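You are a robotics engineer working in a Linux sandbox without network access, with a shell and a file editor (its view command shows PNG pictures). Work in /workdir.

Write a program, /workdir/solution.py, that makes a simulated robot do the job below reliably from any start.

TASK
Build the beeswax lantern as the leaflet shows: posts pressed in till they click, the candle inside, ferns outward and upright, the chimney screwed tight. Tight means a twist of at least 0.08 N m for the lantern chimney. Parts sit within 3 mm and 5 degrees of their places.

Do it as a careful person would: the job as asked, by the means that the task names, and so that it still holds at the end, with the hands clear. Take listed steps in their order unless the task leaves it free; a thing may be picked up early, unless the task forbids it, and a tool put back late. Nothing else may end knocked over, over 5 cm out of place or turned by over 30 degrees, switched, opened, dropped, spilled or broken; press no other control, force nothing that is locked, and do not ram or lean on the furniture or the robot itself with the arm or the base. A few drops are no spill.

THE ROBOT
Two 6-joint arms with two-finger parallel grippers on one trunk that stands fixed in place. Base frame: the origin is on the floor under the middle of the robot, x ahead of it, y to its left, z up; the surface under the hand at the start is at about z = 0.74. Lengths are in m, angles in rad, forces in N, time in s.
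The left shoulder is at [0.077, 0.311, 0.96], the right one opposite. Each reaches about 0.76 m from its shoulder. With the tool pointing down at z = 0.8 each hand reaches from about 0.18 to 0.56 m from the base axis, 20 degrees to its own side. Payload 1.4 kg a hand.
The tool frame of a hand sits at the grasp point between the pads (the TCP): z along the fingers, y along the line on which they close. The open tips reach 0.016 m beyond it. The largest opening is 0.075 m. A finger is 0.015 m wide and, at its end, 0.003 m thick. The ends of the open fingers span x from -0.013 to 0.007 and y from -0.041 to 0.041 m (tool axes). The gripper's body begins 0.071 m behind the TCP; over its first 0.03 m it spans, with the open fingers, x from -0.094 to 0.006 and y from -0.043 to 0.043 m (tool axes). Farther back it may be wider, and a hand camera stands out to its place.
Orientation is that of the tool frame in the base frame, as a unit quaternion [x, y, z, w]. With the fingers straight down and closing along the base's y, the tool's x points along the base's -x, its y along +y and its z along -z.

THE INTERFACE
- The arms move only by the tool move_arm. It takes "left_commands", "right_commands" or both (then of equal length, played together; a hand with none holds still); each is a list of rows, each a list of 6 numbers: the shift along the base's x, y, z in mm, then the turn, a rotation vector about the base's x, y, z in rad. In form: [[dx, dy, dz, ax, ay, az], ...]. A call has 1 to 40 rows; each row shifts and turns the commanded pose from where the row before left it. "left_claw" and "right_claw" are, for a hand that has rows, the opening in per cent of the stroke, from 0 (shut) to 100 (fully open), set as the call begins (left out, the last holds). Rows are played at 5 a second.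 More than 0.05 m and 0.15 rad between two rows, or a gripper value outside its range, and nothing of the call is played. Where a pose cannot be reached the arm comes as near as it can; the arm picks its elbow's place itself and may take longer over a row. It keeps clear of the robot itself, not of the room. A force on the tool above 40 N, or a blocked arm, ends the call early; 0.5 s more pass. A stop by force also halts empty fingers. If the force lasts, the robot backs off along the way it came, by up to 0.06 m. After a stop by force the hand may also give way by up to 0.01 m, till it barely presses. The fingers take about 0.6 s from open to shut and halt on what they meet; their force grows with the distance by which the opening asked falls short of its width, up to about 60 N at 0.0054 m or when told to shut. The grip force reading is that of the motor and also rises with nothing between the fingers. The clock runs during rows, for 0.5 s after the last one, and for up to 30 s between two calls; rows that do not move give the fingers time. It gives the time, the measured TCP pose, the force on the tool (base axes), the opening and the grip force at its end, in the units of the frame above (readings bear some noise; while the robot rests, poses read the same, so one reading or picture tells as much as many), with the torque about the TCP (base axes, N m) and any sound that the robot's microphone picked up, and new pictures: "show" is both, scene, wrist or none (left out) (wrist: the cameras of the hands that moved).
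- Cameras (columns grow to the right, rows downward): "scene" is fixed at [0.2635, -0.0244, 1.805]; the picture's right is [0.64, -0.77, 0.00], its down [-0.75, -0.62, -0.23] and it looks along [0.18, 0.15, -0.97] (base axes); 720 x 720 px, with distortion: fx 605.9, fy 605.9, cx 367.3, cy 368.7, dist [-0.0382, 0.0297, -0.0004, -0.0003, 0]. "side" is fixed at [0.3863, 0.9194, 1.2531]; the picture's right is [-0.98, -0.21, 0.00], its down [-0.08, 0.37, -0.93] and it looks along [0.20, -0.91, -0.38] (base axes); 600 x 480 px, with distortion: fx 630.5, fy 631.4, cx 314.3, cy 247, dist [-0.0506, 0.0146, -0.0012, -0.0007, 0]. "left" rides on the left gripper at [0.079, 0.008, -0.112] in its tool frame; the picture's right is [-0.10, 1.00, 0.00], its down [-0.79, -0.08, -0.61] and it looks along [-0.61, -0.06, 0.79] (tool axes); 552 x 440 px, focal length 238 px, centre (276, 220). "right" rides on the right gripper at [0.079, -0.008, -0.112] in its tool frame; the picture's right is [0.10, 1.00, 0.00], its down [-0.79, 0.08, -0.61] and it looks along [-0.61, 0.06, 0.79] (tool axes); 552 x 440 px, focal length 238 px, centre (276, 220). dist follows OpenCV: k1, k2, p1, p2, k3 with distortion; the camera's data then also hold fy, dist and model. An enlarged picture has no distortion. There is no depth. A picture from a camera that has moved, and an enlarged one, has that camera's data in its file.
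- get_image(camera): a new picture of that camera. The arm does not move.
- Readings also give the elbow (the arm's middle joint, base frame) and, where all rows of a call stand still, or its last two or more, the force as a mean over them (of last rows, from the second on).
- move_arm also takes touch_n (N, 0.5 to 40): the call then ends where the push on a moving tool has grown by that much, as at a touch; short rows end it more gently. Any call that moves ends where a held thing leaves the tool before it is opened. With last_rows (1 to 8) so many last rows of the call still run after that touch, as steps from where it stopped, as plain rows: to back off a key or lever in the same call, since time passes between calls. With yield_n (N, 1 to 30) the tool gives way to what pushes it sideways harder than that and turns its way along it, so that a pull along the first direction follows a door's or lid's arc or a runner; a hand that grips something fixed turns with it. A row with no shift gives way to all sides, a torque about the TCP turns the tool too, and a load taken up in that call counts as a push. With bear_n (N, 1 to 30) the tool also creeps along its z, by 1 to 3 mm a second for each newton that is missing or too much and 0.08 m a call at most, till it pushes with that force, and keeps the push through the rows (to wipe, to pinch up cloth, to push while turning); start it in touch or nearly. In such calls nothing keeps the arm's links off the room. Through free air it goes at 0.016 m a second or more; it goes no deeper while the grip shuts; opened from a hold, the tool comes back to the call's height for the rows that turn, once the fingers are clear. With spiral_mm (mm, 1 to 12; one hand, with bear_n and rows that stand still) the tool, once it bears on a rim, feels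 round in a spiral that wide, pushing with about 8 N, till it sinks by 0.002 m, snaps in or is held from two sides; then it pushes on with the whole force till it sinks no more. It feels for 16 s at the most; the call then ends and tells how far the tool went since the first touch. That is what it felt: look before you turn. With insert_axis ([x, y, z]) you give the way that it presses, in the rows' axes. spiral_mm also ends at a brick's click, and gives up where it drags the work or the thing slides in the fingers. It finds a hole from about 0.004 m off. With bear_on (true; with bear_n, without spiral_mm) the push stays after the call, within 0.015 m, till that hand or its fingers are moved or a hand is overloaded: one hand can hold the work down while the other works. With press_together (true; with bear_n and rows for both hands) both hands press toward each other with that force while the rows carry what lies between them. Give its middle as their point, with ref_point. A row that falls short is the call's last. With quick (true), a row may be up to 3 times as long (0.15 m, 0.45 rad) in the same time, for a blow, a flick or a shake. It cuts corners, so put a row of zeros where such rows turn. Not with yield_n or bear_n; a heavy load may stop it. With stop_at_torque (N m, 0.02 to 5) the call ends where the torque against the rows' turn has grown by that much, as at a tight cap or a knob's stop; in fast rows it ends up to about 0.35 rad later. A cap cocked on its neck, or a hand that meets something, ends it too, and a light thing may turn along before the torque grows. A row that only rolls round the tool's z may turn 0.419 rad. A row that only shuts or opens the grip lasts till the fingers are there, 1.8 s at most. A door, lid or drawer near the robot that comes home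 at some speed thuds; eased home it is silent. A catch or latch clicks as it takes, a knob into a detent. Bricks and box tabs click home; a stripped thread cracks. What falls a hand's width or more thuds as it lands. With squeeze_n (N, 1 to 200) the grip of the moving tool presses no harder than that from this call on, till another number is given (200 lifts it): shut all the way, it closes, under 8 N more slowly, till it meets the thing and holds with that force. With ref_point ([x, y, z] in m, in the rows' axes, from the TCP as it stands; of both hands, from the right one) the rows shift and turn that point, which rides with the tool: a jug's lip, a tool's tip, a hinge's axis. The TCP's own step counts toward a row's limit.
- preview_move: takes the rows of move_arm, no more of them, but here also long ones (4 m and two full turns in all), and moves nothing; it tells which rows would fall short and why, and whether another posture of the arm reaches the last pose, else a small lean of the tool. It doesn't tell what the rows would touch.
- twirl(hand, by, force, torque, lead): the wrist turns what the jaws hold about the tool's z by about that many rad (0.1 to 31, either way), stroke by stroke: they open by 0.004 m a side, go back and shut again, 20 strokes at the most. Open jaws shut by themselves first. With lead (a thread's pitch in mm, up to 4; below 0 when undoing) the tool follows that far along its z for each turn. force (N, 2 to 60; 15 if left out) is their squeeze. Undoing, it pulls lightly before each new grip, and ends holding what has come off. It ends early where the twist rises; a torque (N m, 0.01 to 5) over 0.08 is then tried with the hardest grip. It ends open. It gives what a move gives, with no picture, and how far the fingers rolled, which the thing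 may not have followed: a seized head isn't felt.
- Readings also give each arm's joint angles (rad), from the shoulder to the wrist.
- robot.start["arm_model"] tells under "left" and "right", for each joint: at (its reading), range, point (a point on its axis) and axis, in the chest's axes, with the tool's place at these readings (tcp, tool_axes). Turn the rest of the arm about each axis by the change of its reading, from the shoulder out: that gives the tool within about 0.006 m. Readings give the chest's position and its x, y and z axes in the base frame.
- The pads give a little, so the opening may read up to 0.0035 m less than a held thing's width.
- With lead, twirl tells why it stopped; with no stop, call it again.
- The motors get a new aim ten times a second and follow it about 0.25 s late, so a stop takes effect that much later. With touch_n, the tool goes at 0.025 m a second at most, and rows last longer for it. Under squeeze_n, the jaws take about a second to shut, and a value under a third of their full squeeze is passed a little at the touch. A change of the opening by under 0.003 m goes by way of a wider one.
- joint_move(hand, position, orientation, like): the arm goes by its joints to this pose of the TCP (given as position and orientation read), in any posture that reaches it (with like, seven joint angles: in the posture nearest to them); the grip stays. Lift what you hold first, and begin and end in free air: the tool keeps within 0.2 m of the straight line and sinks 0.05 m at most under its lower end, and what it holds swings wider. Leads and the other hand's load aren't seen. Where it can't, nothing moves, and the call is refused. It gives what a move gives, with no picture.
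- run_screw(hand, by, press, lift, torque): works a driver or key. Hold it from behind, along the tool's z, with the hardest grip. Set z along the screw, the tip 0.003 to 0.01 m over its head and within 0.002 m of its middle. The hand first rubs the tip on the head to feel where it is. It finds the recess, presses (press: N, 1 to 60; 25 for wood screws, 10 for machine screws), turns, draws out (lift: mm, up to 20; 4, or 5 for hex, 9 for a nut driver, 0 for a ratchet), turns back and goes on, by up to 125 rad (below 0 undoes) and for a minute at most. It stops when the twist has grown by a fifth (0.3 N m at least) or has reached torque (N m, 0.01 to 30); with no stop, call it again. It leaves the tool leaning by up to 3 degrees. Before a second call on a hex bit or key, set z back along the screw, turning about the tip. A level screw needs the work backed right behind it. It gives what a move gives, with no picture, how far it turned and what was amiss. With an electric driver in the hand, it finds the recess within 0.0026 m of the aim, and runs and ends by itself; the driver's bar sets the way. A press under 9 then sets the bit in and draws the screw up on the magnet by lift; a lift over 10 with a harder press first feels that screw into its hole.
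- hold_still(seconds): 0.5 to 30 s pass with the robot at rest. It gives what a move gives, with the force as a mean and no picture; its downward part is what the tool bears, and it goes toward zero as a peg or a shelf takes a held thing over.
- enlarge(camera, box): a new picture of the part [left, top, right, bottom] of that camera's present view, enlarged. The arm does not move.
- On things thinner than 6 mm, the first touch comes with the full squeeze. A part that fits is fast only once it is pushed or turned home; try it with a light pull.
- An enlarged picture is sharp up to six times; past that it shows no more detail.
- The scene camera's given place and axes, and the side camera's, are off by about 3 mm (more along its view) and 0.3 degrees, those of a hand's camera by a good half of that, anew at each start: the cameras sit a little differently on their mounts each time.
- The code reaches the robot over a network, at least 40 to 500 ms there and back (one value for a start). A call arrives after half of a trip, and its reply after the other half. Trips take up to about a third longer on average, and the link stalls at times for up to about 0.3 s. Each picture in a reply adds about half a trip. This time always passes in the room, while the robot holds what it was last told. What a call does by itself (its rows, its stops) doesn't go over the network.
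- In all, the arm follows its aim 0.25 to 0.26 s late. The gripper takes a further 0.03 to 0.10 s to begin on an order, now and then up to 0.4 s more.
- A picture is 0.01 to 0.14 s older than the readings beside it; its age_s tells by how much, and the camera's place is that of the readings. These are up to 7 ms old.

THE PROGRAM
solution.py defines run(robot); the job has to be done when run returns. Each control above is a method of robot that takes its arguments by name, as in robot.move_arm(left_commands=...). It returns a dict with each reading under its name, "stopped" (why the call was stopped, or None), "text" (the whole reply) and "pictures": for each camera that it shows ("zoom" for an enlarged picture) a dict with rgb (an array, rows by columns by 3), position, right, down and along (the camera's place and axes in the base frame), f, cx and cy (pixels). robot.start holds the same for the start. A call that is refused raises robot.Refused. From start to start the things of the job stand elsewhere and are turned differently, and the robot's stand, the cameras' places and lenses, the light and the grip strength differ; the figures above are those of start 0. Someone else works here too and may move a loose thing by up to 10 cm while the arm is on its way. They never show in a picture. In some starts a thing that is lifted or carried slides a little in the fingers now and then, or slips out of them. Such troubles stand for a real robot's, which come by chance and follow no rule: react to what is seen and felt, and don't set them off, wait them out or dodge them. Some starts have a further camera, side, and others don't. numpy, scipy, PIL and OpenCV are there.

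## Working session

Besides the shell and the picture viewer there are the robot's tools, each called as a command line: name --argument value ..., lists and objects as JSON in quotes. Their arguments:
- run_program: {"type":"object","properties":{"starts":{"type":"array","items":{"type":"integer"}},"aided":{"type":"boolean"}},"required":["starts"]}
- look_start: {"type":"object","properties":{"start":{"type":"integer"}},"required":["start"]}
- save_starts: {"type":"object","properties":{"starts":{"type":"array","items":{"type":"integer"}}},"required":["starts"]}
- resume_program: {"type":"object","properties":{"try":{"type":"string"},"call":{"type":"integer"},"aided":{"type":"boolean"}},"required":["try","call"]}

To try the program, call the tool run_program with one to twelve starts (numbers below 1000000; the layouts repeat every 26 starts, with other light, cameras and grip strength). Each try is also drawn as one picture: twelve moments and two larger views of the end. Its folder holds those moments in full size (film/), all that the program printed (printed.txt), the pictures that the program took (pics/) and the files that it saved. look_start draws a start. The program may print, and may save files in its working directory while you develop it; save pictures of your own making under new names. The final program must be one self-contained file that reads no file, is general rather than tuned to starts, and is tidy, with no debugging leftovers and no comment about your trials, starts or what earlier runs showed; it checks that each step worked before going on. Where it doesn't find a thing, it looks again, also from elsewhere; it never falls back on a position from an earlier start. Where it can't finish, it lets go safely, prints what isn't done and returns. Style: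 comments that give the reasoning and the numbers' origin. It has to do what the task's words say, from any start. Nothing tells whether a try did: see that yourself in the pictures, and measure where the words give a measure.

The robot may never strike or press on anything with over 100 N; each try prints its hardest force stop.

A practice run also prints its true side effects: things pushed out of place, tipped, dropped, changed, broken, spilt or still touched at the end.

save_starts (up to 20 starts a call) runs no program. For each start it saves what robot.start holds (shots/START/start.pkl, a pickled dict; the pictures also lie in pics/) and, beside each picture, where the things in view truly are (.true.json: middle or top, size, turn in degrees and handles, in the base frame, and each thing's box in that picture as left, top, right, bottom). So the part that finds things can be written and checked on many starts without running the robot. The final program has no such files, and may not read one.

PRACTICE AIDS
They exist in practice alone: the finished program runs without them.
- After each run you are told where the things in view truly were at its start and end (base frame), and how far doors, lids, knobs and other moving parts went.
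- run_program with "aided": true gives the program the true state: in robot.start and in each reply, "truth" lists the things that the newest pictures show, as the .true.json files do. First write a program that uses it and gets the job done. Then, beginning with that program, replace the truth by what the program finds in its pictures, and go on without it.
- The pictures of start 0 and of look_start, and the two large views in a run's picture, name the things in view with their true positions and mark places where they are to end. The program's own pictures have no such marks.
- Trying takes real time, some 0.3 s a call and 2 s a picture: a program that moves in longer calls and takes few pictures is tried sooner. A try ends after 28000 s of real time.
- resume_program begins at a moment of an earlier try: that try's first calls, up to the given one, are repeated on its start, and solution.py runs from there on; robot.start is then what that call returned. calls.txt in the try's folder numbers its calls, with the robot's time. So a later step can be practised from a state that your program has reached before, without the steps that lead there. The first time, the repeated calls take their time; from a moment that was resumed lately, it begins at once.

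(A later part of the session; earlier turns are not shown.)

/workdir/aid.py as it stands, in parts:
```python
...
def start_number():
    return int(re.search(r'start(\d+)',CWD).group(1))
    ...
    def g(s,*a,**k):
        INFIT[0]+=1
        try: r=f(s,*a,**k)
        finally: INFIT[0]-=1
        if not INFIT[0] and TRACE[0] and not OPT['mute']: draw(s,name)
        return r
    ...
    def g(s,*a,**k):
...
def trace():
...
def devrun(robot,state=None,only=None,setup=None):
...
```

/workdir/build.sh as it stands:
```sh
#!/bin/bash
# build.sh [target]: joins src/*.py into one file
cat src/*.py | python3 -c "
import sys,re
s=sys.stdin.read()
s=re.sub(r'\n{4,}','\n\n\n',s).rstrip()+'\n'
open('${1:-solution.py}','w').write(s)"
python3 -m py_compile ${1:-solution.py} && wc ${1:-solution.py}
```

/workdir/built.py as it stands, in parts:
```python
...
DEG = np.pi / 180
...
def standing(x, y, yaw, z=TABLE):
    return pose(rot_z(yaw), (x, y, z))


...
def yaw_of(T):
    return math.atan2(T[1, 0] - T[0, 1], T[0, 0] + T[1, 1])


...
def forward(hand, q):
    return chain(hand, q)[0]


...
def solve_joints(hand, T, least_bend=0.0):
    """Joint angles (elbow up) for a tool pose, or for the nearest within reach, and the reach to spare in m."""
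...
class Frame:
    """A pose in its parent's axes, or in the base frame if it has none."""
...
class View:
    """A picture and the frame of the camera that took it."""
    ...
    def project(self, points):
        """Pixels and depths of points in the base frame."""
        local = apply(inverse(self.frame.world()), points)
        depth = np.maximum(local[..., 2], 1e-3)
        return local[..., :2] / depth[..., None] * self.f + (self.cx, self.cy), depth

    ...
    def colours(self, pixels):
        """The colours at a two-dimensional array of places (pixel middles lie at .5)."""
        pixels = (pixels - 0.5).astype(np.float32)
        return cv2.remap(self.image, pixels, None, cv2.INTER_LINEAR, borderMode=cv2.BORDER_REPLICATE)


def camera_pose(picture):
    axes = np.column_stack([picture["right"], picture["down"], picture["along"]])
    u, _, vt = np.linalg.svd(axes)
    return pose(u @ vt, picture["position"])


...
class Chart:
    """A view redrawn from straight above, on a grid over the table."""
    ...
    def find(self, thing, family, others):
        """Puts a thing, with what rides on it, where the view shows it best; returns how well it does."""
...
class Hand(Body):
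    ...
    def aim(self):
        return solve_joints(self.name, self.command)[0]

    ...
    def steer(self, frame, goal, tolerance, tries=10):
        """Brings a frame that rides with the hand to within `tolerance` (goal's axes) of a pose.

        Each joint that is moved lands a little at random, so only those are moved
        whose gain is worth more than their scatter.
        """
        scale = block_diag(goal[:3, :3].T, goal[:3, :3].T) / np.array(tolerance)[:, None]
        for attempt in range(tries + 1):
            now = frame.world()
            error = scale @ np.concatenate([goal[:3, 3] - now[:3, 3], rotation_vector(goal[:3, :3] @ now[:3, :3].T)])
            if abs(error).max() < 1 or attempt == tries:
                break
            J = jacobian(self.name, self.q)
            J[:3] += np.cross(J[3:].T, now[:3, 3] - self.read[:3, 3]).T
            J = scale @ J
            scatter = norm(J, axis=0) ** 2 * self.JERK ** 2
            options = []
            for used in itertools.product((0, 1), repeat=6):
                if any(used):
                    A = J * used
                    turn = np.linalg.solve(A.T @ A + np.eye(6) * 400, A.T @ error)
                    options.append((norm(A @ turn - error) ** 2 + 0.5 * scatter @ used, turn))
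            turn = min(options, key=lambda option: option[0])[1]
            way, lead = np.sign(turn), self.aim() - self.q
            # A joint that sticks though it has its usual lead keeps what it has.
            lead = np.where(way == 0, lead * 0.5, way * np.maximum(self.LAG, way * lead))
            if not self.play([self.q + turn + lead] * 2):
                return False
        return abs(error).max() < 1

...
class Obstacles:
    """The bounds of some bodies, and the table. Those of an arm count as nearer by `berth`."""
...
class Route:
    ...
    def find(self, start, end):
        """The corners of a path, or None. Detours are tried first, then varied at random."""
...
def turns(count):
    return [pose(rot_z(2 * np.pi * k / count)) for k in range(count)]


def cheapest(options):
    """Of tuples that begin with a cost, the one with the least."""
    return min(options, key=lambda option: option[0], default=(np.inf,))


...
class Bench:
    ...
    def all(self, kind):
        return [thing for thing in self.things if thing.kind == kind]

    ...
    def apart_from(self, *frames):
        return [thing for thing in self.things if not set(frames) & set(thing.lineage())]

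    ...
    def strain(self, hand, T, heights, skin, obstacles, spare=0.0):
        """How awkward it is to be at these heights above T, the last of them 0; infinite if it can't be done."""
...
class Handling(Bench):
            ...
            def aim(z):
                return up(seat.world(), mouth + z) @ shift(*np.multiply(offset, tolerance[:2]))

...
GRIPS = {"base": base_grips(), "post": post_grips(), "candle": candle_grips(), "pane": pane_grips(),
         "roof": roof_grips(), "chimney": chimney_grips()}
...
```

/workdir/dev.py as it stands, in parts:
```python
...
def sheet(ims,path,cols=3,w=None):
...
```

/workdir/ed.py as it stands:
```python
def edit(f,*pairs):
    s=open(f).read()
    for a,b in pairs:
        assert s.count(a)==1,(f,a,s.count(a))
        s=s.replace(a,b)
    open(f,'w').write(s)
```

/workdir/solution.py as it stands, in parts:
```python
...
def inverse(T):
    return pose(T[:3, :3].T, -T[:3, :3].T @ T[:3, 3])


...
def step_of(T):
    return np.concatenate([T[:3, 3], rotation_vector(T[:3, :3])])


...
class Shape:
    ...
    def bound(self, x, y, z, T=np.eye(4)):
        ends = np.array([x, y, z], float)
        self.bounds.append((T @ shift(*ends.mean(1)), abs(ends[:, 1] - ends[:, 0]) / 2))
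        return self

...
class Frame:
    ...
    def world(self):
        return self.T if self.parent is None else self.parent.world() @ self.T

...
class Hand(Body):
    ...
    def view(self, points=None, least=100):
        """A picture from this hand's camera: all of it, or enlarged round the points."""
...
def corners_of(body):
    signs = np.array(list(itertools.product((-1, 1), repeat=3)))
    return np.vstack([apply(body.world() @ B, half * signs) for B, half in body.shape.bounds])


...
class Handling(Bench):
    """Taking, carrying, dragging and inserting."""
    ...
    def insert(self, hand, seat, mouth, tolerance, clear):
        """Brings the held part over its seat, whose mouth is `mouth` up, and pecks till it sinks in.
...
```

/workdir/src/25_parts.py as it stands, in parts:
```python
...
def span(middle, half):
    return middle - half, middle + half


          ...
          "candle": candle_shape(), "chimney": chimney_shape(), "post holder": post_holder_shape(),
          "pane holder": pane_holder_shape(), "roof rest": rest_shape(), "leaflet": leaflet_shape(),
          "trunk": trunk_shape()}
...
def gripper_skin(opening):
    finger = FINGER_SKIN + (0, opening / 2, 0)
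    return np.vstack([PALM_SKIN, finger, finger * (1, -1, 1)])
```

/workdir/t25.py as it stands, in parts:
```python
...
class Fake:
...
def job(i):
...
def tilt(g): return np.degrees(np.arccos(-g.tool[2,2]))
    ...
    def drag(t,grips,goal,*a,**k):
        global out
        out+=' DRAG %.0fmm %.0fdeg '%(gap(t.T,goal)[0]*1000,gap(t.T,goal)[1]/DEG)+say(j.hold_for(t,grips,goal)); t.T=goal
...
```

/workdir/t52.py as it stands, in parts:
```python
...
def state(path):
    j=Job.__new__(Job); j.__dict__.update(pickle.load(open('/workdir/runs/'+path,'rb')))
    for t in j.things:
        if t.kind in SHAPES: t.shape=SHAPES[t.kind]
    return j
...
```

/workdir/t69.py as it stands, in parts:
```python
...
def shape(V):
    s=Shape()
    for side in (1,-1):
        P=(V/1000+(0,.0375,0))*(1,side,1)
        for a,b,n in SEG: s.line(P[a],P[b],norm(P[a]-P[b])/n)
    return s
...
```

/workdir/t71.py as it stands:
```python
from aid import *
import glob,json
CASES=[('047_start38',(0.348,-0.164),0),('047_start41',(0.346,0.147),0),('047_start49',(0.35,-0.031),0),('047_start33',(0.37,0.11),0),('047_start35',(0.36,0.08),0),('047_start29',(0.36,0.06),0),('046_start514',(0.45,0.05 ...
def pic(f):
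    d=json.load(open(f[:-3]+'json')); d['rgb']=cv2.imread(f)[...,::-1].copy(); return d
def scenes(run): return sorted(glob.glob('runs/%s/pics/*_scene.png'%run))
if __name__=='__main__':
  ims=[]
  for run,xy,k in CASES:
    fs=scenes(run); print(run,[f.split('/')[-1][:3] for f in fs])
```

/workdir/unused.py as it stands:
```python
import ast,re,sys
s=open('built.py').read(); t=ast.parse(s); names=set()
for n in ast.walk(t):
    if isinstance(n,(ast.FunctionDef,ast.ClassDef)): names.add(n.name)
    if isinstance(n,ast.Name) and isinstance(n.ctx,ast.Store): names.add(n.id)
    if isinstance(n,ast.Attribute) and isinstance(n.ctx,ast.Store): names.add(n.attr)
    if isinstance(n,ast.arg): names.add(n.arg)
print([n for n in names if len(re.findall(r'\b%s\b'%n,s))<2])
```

View /workdir/v/b.jpg

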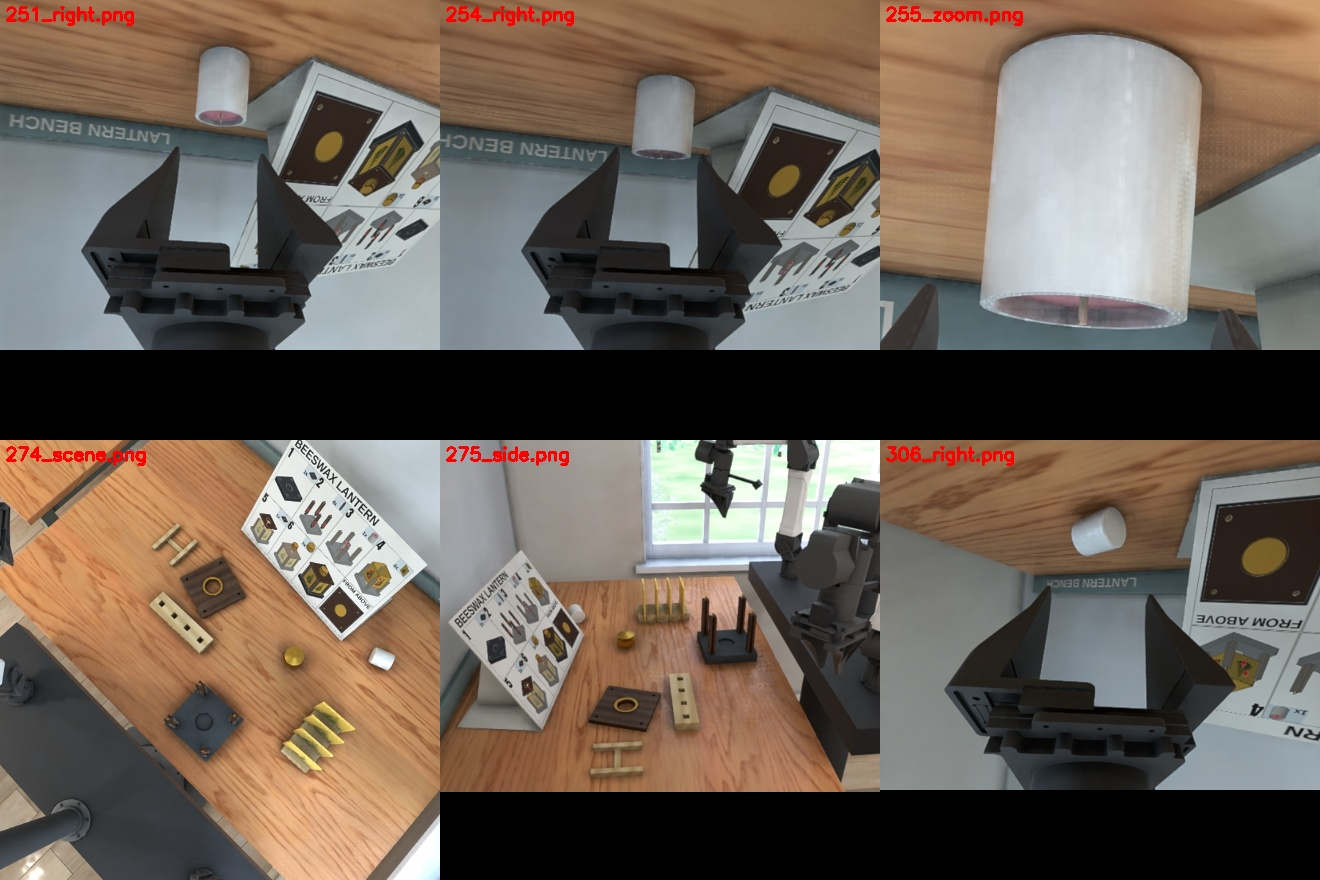

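View /workdir/v/a.jpg

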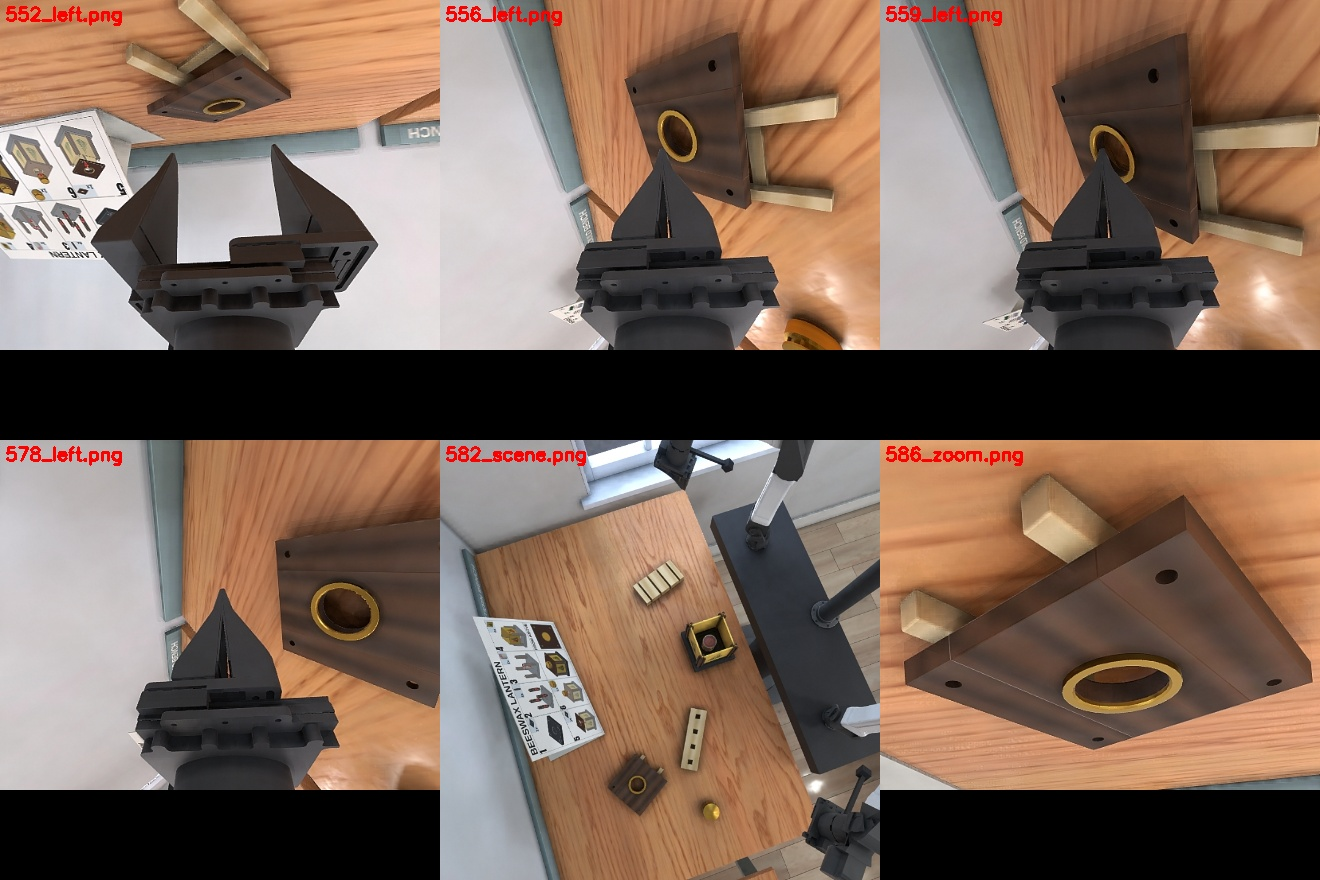

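```bash
cd /workdir; cat > t76.py <<'E'
from t25 import *
from t71 import pic,scenes
fs=scenes('049_start528'); ims=[]
for f in (fs[0],fs[-1]):
    p=pic(f); v=View(p,Frame(camera_pose(p)))
    P=np.stack(np.meshgrid(np.arange(.5,.85,.001),np.arange(.15,.5,.001),indexing='ij'),-1)
    im=np.uint8(v.colours(v.project(np.dstack([P,np.full(P.shape[:2],.752)]))[0]))[...,::-1].copy(); im[::50]=0; im[:,::50]=0; ims.append(im)
    j=job(8); rest,=j.all('roof rest'); roof,=j.all('roof'); ch=Chart(v); rest.T=standing(0,0,0)
    ch.find(roof,[roof],j.apart_from(roof)); s=ch.find(rest,[rest],j.apart_from(rest)); print(round(s,2),rest.T[:2,3].round(3),round(yaw_of(rest.T)/DEG),roof.T[:2,3].round(3))
sheet(ims,'v/b.jpg',2)
for off in (0,20,40,60):
    j=job(8+1000*off); j.base.T=standing(.312,-.048,0); roof,=j.all('roof'); j.all('roof rest')[0].T=standing(0,0,0); out=[]
    for x in (.684,.674,.664,.654,.644,.634):
        roof.T=standing(x,.295,-149*DEG,.752); ob=Obstacles(j.apart_from(roof),table=False)
        r=cheapest((g.cost+j.strain(j.hands[0],roof.T@t@g.tool,(.025,0),gripper_skin(g.opening),ob),round(tilt(g))) for g in GRIPS['roof'] for t in turns(4)); out.append('%.1f/%d'%r)
    print(off,out)
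E
python t76.py; sed -n '/^def rest_shape/,/^def /p' src/25_parts.py; grep -l "draw_nearer(roof" runs/04[0-6]*/out.txt | while read f; do echo $f $(grep -c "> drag(roof" $f) $(grep -o "take([a-z]*,roof,grip(tilt [0-9-]*" $f | tr '\n' ' '); done
```

```text
0.79 [0.646 0.272] -54 [0.716 0.285]
0.39 [ 0.273 -0.375] -4 [0.668 0.291]
0 ['0.4/35', '0.5/45', '0.5/35', '0.4/35', '0.3/25', '0.2/25']
20 ['0.4/35', '0.5/45', '0.5/35', '0.4/35', '0.3/25', '0.2/25']
40 ['0.4/35', '0.5/45', '0.5/35', '0.4/35', '0.3/25', '0.2/25']
60 ['0.4/35', '0.5/45', '0.5/35', '0.4/35', '0.3/25', '0.2/25']
def rest_shape():
    shape = Shape()
    for x in (-0.035, 0.035):
        shape.box(span(x, 0.006), span(0, 0.05), (0, 0.012), 0.006, foot=0)
    shape.box(span(0, 0.029), span(0, 0.006), (0, 0.012), 0.006, foot=0)
    return shape.bound(span(0, 0.041), span(0, 0.05), (0, 0.012))


def leaflet_shape():
runs/040_start266/out.txt 1 take(left,roof,grip(tilt 45
runs/040_start268/out.txt 0
runs/041_start242/out.txt 3 take(left,roof,grip(tilt 45
runs/041_start268/out.txt 5 take(left,roof,grip(tilt 45 take(left,roof,grip(tilt 45
runs/041_start294/out.txt 4 take(left,roof,grip(tilt 45 take(left,roof,grip(tilt 35
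runs/042_start396/out.txt 1 take(left,roof,grip(tilt 45
runs/042_start398/out.txt 1 take(left,roof,grip(tilt 51
runs/042_start415/out.txt 2 take(left,roof,grip(tilt 51
runs/042_start424/out.txt 1 take(left,roof,grip(tilt 51
runs/042_start450/out.txt 1 take(left,roof,grip(tilt 45
runs/046_start476/out.txt 1 take(left,roof,grip(tilt 51
```

View /workdir/v/b.jpg

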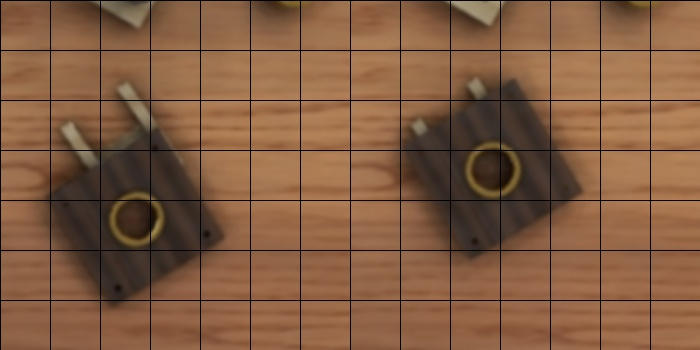

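```bash
cd /workdir; for d in runs/045_*; do echo $d $(grep -o "reach_for([a-z]*,candle,grip(tilt [0-9-]*" $d/out.txt | sed 's/.*tilt//' | tr '\n' ' '); done; f=$(grep -l "> drag(candle" runs/045_start{0,26,52,338,364,390,416,442,468,494}/out.txt runs/046_start494/out.txt 2>/dev/null | head -1); echo $f; grep -A28 -m1 "> drag(candle" $f | sed 's/^ *//' | cut -c1-150
```

```text
runs/045_start0 50
runs/045_start117 65 56 50
runs/045_start13 65 56 50
runs/045_start143 65 56 50
runs/045_start26 50
runs/045_start39 65 65 61 50
runs/045_start65 65 56 50
runs/045_start91 65 56 50
```

```bash
cd /workdir; cat > t77.py <<'E'
from t25 import *
j=job(8); j.base.T=standing(.312,-.048,0); roof,=j.all('roof'); j.all('roof rest')[0].T=standing(.652,.276,-54*DEG); out=[]
for z in (.753,.752,.751,.750,.748,.746):
    roof.T=standing(.674,.295,-149*DEG,z); ob=Obstacles(j.apart_from(roof),table=False)
    r=cheapest((g.cost+j.strain(j.hands[0],roof.T@t@g.tool,(.025,0),gripper_skin(g.opening),ob),round(tilt(g))) for g in GRIPS['roof'] for t in turns(4)); out.append('%.3f %.1f/%d'%(z,*r))
print(out)
E
python t77.py; cat > /tmp/e.py <<'E'
from ed import edit
edit('src/25_parts.py',('''    return shape.bound(span(0, 0.041), span(0, 0.05), (0, 0.012))
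''','''    # The fingertips go down to the underside of a roof that lies on it, whose height is known only to some mm.
    return shape.bound(span(0, 0.041), span(0, 0.05), (0, 0.006))
'''))
E
PYTHONPATH=. python /tmp/e.py; ./build.sh; python t77.py
cat > e50.py <<'E'
import sys; sys.path.insert(0,'/workdir')
from aid import *
OPT['draw']=False
pin=Handling.pinch
def pinch(s,hand,thing,grip,squeeze=None):
    if thing.kind=='candle':
        print('BEFORE PINCH',(step_of(inverse(thing.world()@grip.tool)@hand.T)*1000).round(1),'q',hand.q.round(3),'off',hand.calibration.state[:6].round(3)); hand.view(corners_of(thing),160)
    pin(s,hand,thing,grip,squeeze)
    if thing.kind=='candle':
        hand.view(corners_of(thing),160)
        for c in ('scene','side'):
            if c in s.robot.start['pictures']:
                p=s.robot.start['pictures'][c]; u=View(p,Frame(camera_pose(p))).project(thing.world()[None,:3,3]+(0,0,.03))[0][0]
                try: s.robot.enlarge(camera=c,box=[int(u[0]-50),int(u[1]-50),int(u[0]+50),int(u[1]+50)])
                except Exception as e: print(e)
Handling.pinch=pinch
trace()
def run(robot): devrun(robot,only=range(8) if start_number()==520 else (0,2,7))
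E
cp e50.py solution.py
```

```text
['0.753 0.9/35', '0.752 1.0/35', '0.751 1.2/35', '0.750 inf/15', '0.748 inf/15', '0.746 inf/15']
  2504  15518 125576 solution.py
['0.753 0.6/45', '0.752 0.7/45', '0.751 0.7/35', '0.750 0.7/35', '0.748 0.8/35', '0.746 1.0/35']
```

run_program --starts '[520,546,572,598]'

```text
start 520: the program ran to its end; ended at 534 s after 338 calls; force stops 0; side effects: none; picture: runs/050_start520/film.png
truly, at the start (base frame, m): lantern base middle [0.443, -0.037, 0.753], turned 44.0 degrees; votive candle middle [0.748, -0.224, 0.765], turned -90.0 degrees; beeswax pane middle [0.412, -0.276, 0.8], turned -88.0 degrees; beeswax pane middle [0.452, -0.274, 0.8], turned -88.0 degrees; beeswax pane middle [0.492, -0.273, 0.8], turned -88.0 degrees; beeswax pane middle [0.532, -0.272, 0.8], turned -88.0 degrees; lantern roof middle [0.587, 0.19, 0.746], turned 162.0 degrees; lantern post middle [0.457, 0.25, 0.814], turned -90.0 degrees; lantern post middle [0.457, 0.202, 0.814], turned -90.0 degrees; lantern post middle [0.457, 0.154, 0.814], turned -90.0 degrees; lantern post middle [0.456, 0.106, 0.814], turned -90.0 degrees; lantern chimney middle [0.589, -0.1, 0.762], turned -167.0 degrees; post holder middle [0.457, 0.178, 0.75], turned -90.0 degrees; pane holder middle [0.472, -0.274, 0.753], turned -88.0 degrees; roof rest middle [0.603, 0.355, 0.746], turned -90.0 degrees
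truly, at the end (base frame, m): lantern base middle [0.303, -0.052, 0.753], turned 3.0 degrees; votive candle middle [0.303, -0.053, 0.785], turned -50.0 degrees; beeswax pane middle [0.412, -0.276, 0.8], turned -88.0 degrees; beeswax pane middle [0.452, -0.274, 0.8], turned -88.0 degrees; beeswax pane middle [0.492, -0.273, 0.8], turned -88.0 degrees; beeswax pane middle [0.532, -0.272, 0.8], turned -88.0 degrees; lantern roof middle [0.587, 0.19, 0.746], turned 162.0 degrees; lantern post middle [0.357, -0.101, 0.82], turned -177.0 degrees; lantern post middle [0.254, -0.107, 0.82], turned -177.0 degrees; lantern post middle [0.352, 0.002, 0.82], turned -87.0 degrees; lantern post middle [0.248, -0.003, 0.82], turned -177.0 degrees; lantern chimney middle [0.589, -0.1, 0.762], turned -167.0 degrees; pane holder middle [0.472, -0.274, 0.753], turned -88.0 degrees; post holder middle [0.455, 0.179, 0.75], turned -90.0 degrees
ALL DONE 333

start 546: the program ran to its end; ended at 229 s after 122 calls; force stops 0; side effects: none; picture: runs/050_start546/film.png
truly, at the start (base frame, m): lantern base middle [0.443, -0.037, 0.753], turned 44.0 degrees; votive candle middle [0.748, -0.224, 0.765], turned -90.0 degrees; beeswax pane middle [0.412, -0.276, 0.8], turned -88.0 degrees; beeswax pane middle [0.452, -0.274, 0.8], turned -88.0 degrees; beeswax pane middle [0.492, -0.273, 0.8], turned -88.0 degrees; beeswax pane middle [0.532, -0.272, 0.8], turned -88.0 degrees; lantern roof middle [0.587, 0.19, 0.746], turned 162.0 degrees; lantern post middle [0.457, 0.25, 0.814], turned -90.0 degrees; lantern post middle [0.457, 0.202, 0.814], turned -90.0 degrees; lantern post middle [0.457, 0.154, 0.814], turned -90.0 degrees; lantern post middle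 [0.456, 0.106, 0.814], turned -90.0 degrees; lantern chimney middle [0.589, -0.1, 0.762], turned -167.0 degrees; pane holder middle [0.472, -0.274, 0.753], turned -88.0 degrees; post holder middle [0.457, 0.178, 0.75], turned -90.0 degrees
truly, at the end (base frame, m): lantern base middle [0.318, -0.041, 0.753], turned 1.0 degrees; votive candle middle [0.318, -0.041, 0.785], turned -55.0 degrees; beeswax pane middle [0.412, -0.276, 0.8], turned -88.0 degrees; beeswax pane middle [0.452, -0.274, 0.8], turned -88.0 degrees; beeswax pane middle [0.492, -0.273, 0.8], turned -88.0 degrees; beeswax pane middle [0.532, -0.272, 0.8], turned -88.0 degrees; lantern roof middle [0.587, 0.19, 0.746], turned 162.0 degrees; lantern post middle [0.457, 0.25, 0.814], turned -90.0 degrees; lantern post middle [0.457, 0.202, 0.814], turned -90.0 degrees; lantern post middle [0.457, 0.154, 0.814], turned -90.0 degrees; lantern post middle [0.456, 0.106, 0.814], turned -90.0 degrees; lantern chimney middle [0.589, -0.1, 0.762], turned -167.0 degrees; pane holder middle [0.472, -0.274, 0.753], turned -88.0 degrees; post holder middle [0.457, 0.178, 0.75], turned -90.0 degrees
ALL DONE 117

start 572: the program ran to its end; ended at 244 s after 127 calls; force stops 0; side effects: none; picture: runs/050_start572/film.png
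truly, at the start (base frame, m): lantern base middle [0.443, -0.037, 0.753], turned 44.0 degrees; votive candle middle [0.748, -0.224, 0.765], turned -90.0 degrees; beeswax pane middle [0.412, -0.276, 0.8], turned -88.0 degrees; beeswax pane middle [0.452, -0.274, 0.8], turned -88.0 degrees; beeswax pane middle [0.492, -0.273, 0.8], turned -88.0 degrees; beeswax pane middle [0.532, -0.272, 0.8], turned -88.0 degrees; lantern roof middle [0.587, 0.19, 0.746], turned 162.0 degrees; lantern post middle [0.457, 0.25, 0.814], turned -90.0 degrees; lantern post middle [0.457, 0.202, 0.814], turned -90.0 degrees; lantern post middle [0.457, 0.154, 0.814], turned -90.0 degrees; lantern post middle [0.456, 0.106, 0.814], turned -90.0 degrees; lantern chimney middle [0.589, -0.1, 0.762], turned -167.0 degrees; pane holder middle [0.472, -0.274, 0.753], turned -88.0 degrees; post holder middle [0.457, 0.178, 0.75], turned -90.0 degrees; roof rest middle [0.603, 0.355, 0.746], turned -90.0 degrees
truly, at the end (base frame, m): lantern base middle [0.315, -0.052, 0.753], turned 2.0 degrees; votive candle middle [0.315, -0.052, 0.785], turned -56.0 degrees; beeswax pane middle [0.412, -0.276, 0.8], turned -88.0 degrees; beeswax pane middle [0.452, -0.274, 0.8], turned -88.0 degrees; beeswax pane middle [0.492, -0.273, 0.8], turned -88.0 degrees; beeswax pane middle [0.532, -0.272, 0.8], turned -88.0 degrees; lantern roof middle [0.587, 0.19, 0.746], turned 162.0 degrees; lantern post middle [0.457, 0.25, 0.814], turned -90.0 degrees; lantern post middle [0.457, 0.202, 0.814], turned -90.0 degrees; lantern post middle [0.457, 0.154, 0.814], turned -90.0 degrees; lantern post middle [0.456, 0.106, 0.814], turned -90.0 degrees; lantern chimney middle [0.589, -0.1, 0.762], turned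 -167.0 degrees; pane holder middle [0.472, -0.274, 0.753], turned -88.0 degrees; post holder middle [0.457, 0.178, 0.75], turned -90.0 degrees
ALL DONE 122

start 598: the program ran to its end; ended at 216 s after 129 calls; force stops 0; side effects: none; picture: runs/050_start598/film.png
truly, at the start (base frame, m): lantern base middle [0.443, -0.037, 0.753], turned 44.0 degrees; votive candle middle [0.748, -0.224, 0.765], turned -90.0 degrees; beeswax pane middle [0.412, -0.276, 0.8], turned -88.0 degrees; beeswax pane middle [0.452, -0.274, 0.8], turned -88.0 degrees; beeswax pane middle [0.492, -0.273, 0.8], turned -88.0 degrees; beeswax pane middle [0.532, -0.272, 0.8], turned -88.0 degrees; lantern roof middle [0.587, 0.19, 0.746], turned 162.0 degrees; lantern post middle [0.457, 0.25, 0.814], turned -90.0 degrees; lantern post middle [0.457, 0.202, 0.814], turned -90.0 degrees; lantern post middle [0.457, 0.154, 0.814], turned -90.0 degrees; lantern post middle [0.456, 0.106, 0.814], turned -90.0 degrees; lantern chimney middle [0.589, -0.1, 0.762], turned -167.0 degrees; pane holder middle [0.472, -0.274, 0.753], turned -88.0 degrees; post holder middle [0.457, 0.178, 0.75], turned -90.0 degrees; roof rest middle [0.603, 0.355, 0.746], turned -90.0 degrees
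truly, at the end (base frame, m): lantern base middle [0.313, -0.046, 0.753], turned 1.0 degrees; votive candle middle [0.312, -0.047, 0.785], turned -55.0 degrees; beeswax pane middle [0.412, -0.276, 0.8], turned -88.0 degrees; beeswax pane middle [0.452, -0.274, 0.8], turned -88.0 degrees; beeswax pane middle [0.492, -0.273, 0.8], turned -88.0 degrees; beeswax pane middle [0.532, -0.272, 0.8], turned -88.0 degrees; lantern roof middle [0.587, 0.19, 0.746], turned 162.0 degrees; lantern post middle [0.457, 0.25, 0.814], turned -90.0 degrees; lantern post middle [0.457, 0.202, 0.814], turned -90.0 degrees; lantern post middle [0.457, 0.154, 0.814], turned -90.0 degrees; lantern post middle [0.456, 0.106, 0.814], turned -90.0 degrees; lantern chimney middle [0.589, -0.1, 0.762], turned -167.0 degrees; pane holder middle [0.472, -0.274, 0.753], turned -88.0 degrees; post holder middle [0.457, 0.178, 0.75], turned -90.0 degrees
ALL DONE 123
```

```bash
cd /workdir; ./build.sh; for s in 520 546 572 598; do echo == $s; grep -m1 -B4 -A4 "BEFORE PINCH" runs/050_start$s/out.txt | sed 's/^ *//' | grep -v "> " | cut -c1-175; done; for s in 520 598; do ls runs/050_start$s/pics/*.png | awk -F/ '{print $NF}' | tr '\n' ' ' | grep -o "[0-9]*_zoom.png [0-9]*_zoom.png [0-9]*_zoom.png [0-9]*_zoom.png [0-9]*_[a-z]*.png" | head -1; done
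```

```text
  2504  15518 125576 solution.py
== 520
steer True 4 [  0.8   0.    1.   -7.4 -11.    1.1]
#275 r  [ 747.  -220.   783.7] lag [ -3 -24  26 -12  -7  -3] F [-5.9 -1.1  0.6] w 0.0619 0.1 
steer False 4 [ -7.1   0.2  -2.4  -1.9 -11.6  -0.2]
BEFORE PINCH [ -7.1   0.2  -2.4  -1.9 -11.6  -0.2] q [ 0.113  1.4    0.522  0.304  1.566 -0.051] off [ 0.     0.01  -0.003  0.03   0.006  0.052]
#281 r claw 0.000 [ 745.1 -220.3  775.8] lag [  0  16 -16  12  -1  -2] F [6.4 1.3 0.4] w 0.0433 23.5 
#285 r  [ 740.8 -220.1  778.6] lag [-3 22  8  6  1  0] F [ 3.   0.4 -2.3] w 0.0433 23.2 
#286 r  [ 740.6 -219.7  792.7] lag [-1 20 -7 26 -3  3] F [ 3.9  1.3 -2.2] w 0.0433 23.6 
== 546
steer True 4 [ 1.2 -0.   0.9  5.  -3.5 -1.9]
#56 r  [ 745.7 -234.7  774.3] lag [  3  -8  24 -16   3  -5] F [ 4.2  0.8 -0.4] w 0.0624 0.0 
steer True 2 [ 0.2 -0.   0.4 -0.7  2.3  2.7]
BEFORE PINCH [ 0.2 -0.   0.4 -0.7  2.3  2.7] q [ 0.094  1.435  0.469  0.342  1.489 -0.11 ] off [-0.001  0.002  0.001  0.029  0.012  0.044]
#60 r claw 0.000 [ 744.2 -234.7  771. ] lag [  1  24 -40  25   0  -3] F [5.1 0.2 0.1] w 0.0434 22.2 
#64 r  [ 738.2 -235.3  774.5] lag [ 2 16 10 16  1  0] F [-3.2 -0.2 -1.5] w 0.0434 22.2 
#65 r  [ 740.8 -234.6  788.7] lag [  2  32 -40  43   2   5] F [ 5.8  0.4 -2.2] w 0.0434 22.6 
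== 572
steer True 3 [-0.7  0.3 -1.1  7.4 -6.1 -0.3]
#58 r  [ 748.4 -221.2  784.2] lag [  2 -22  21 -11   5   7] F [0.8 0.5 0.6] w 0.0622 0.1 
steer True 1 [ 0.7 -0.1  1.   0.5 -5.7 -5.9]
BEFORE PINCH [ 0.7 -0.1  1.   0.5 -5.7 -5.9] q [ 0.089  1.412  0.525  0.3    1.456 -0.148] off [-0.     0.001  0.     0.028  0.012  0.05 ]
#61 r claw 0.000 [ 741.9 -222.3  770.3] lag [ 1 -4  5 11  3 -1] F [-5.  -0.2  0.4] w 0.0435 23.4 
#65 r  [ 738.6 -222.   771.7] lag [ -3  19  24 -16   3  -5] F [ 4.   0.4 -1.9] w 0.0435 23.2 
#66 r  [ 737.  -222.9  785.3] lag [ 1 23 -6 24 -1  0] F [ 4.3 -0.3 -2.5] w 0.0435 23.6 
== 598
steer False 6 [-4.2  0.3 -2.3 13.7 -9.5 -0.6]
#58 r  [ 748.2 -225.4  782.9] lag [  5  20 -62  32   6   2] F [-0.9  0.2  1.1] w 0.0625 0.1 
steer False 4 [ 6.7  0.6  0.8  4.8 27.3 -1.8]
BEFORE PINCH [ 6.7  0.6  0.8  4.8 27.3 -1.8] q [ 0.098  1.443  0.459  0.367  1.491 -0.12 ] off [-0.     0.002  0.001  0.027  0.008  0.044]
#64 r claw 0.000 [ 741.  -227.   783.4] lag [  1 -26  53 -11   0   1] F [-5.1 -0.9  0.4] w 0.0431 22.8 
#68 r  [ 734.4 -227.7  783. ] lag [ 2  9 40 -8 -1  0] F [ 4.6  0.9 -1.6] w 0.0431 23.5 
#69 r  [ 733.4 -227.7  791.8] lag [ 1 24  3 20  6  1] F [ 9.1  1.8 -3.6] w 0.0431 23.1 
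036_zoom.png 037_zoom.png 038_zoom.png 039_zoom.png 040_zoom.png
061_zoom.png 075_zoom.png 078_zoom.png 079_zoom.png 080_zoom.png
```

```bash
cd /workdir; cat > /tmp/e.py <<'E'
from ed import edit
edit('src/40_hand.py',('''            way, lead = np.sign(turn), self.aim() - self.q
''','''            way, lead = np.sign(turn), self.aim() - self.q
            if self.q[2] < 0.7:
                # With the elbow nearly straight, 3 mm along the arm look like 0.04 rad of lead, which friction can't explain.
                lead = np.clip(lead, -2 * self.LAG, 2 * self.LAG)
'''))
E
PYTHONPATH=. python /tmp/e.py; ./build.sh; cp solution.py built.py; python unused.py; awk 'length>140' solution.py | wc -l; cp solution.py old/solution_051.py; python - <<'E'
from solution import *
for q3 in (.46,.5,.54,.7,.9):
    print(q3, round(solve_joints('right',forward('right',np.array([.1,1.42,q3,.33,1.5,-.1])))[1],4))
E
```

```text
  2507  15552 125801 solution.py
['run']
0
0.46 0.0031
0.5 0.0043
0.54 0.0058
0.7 0.0136
0.9 0.0278
```

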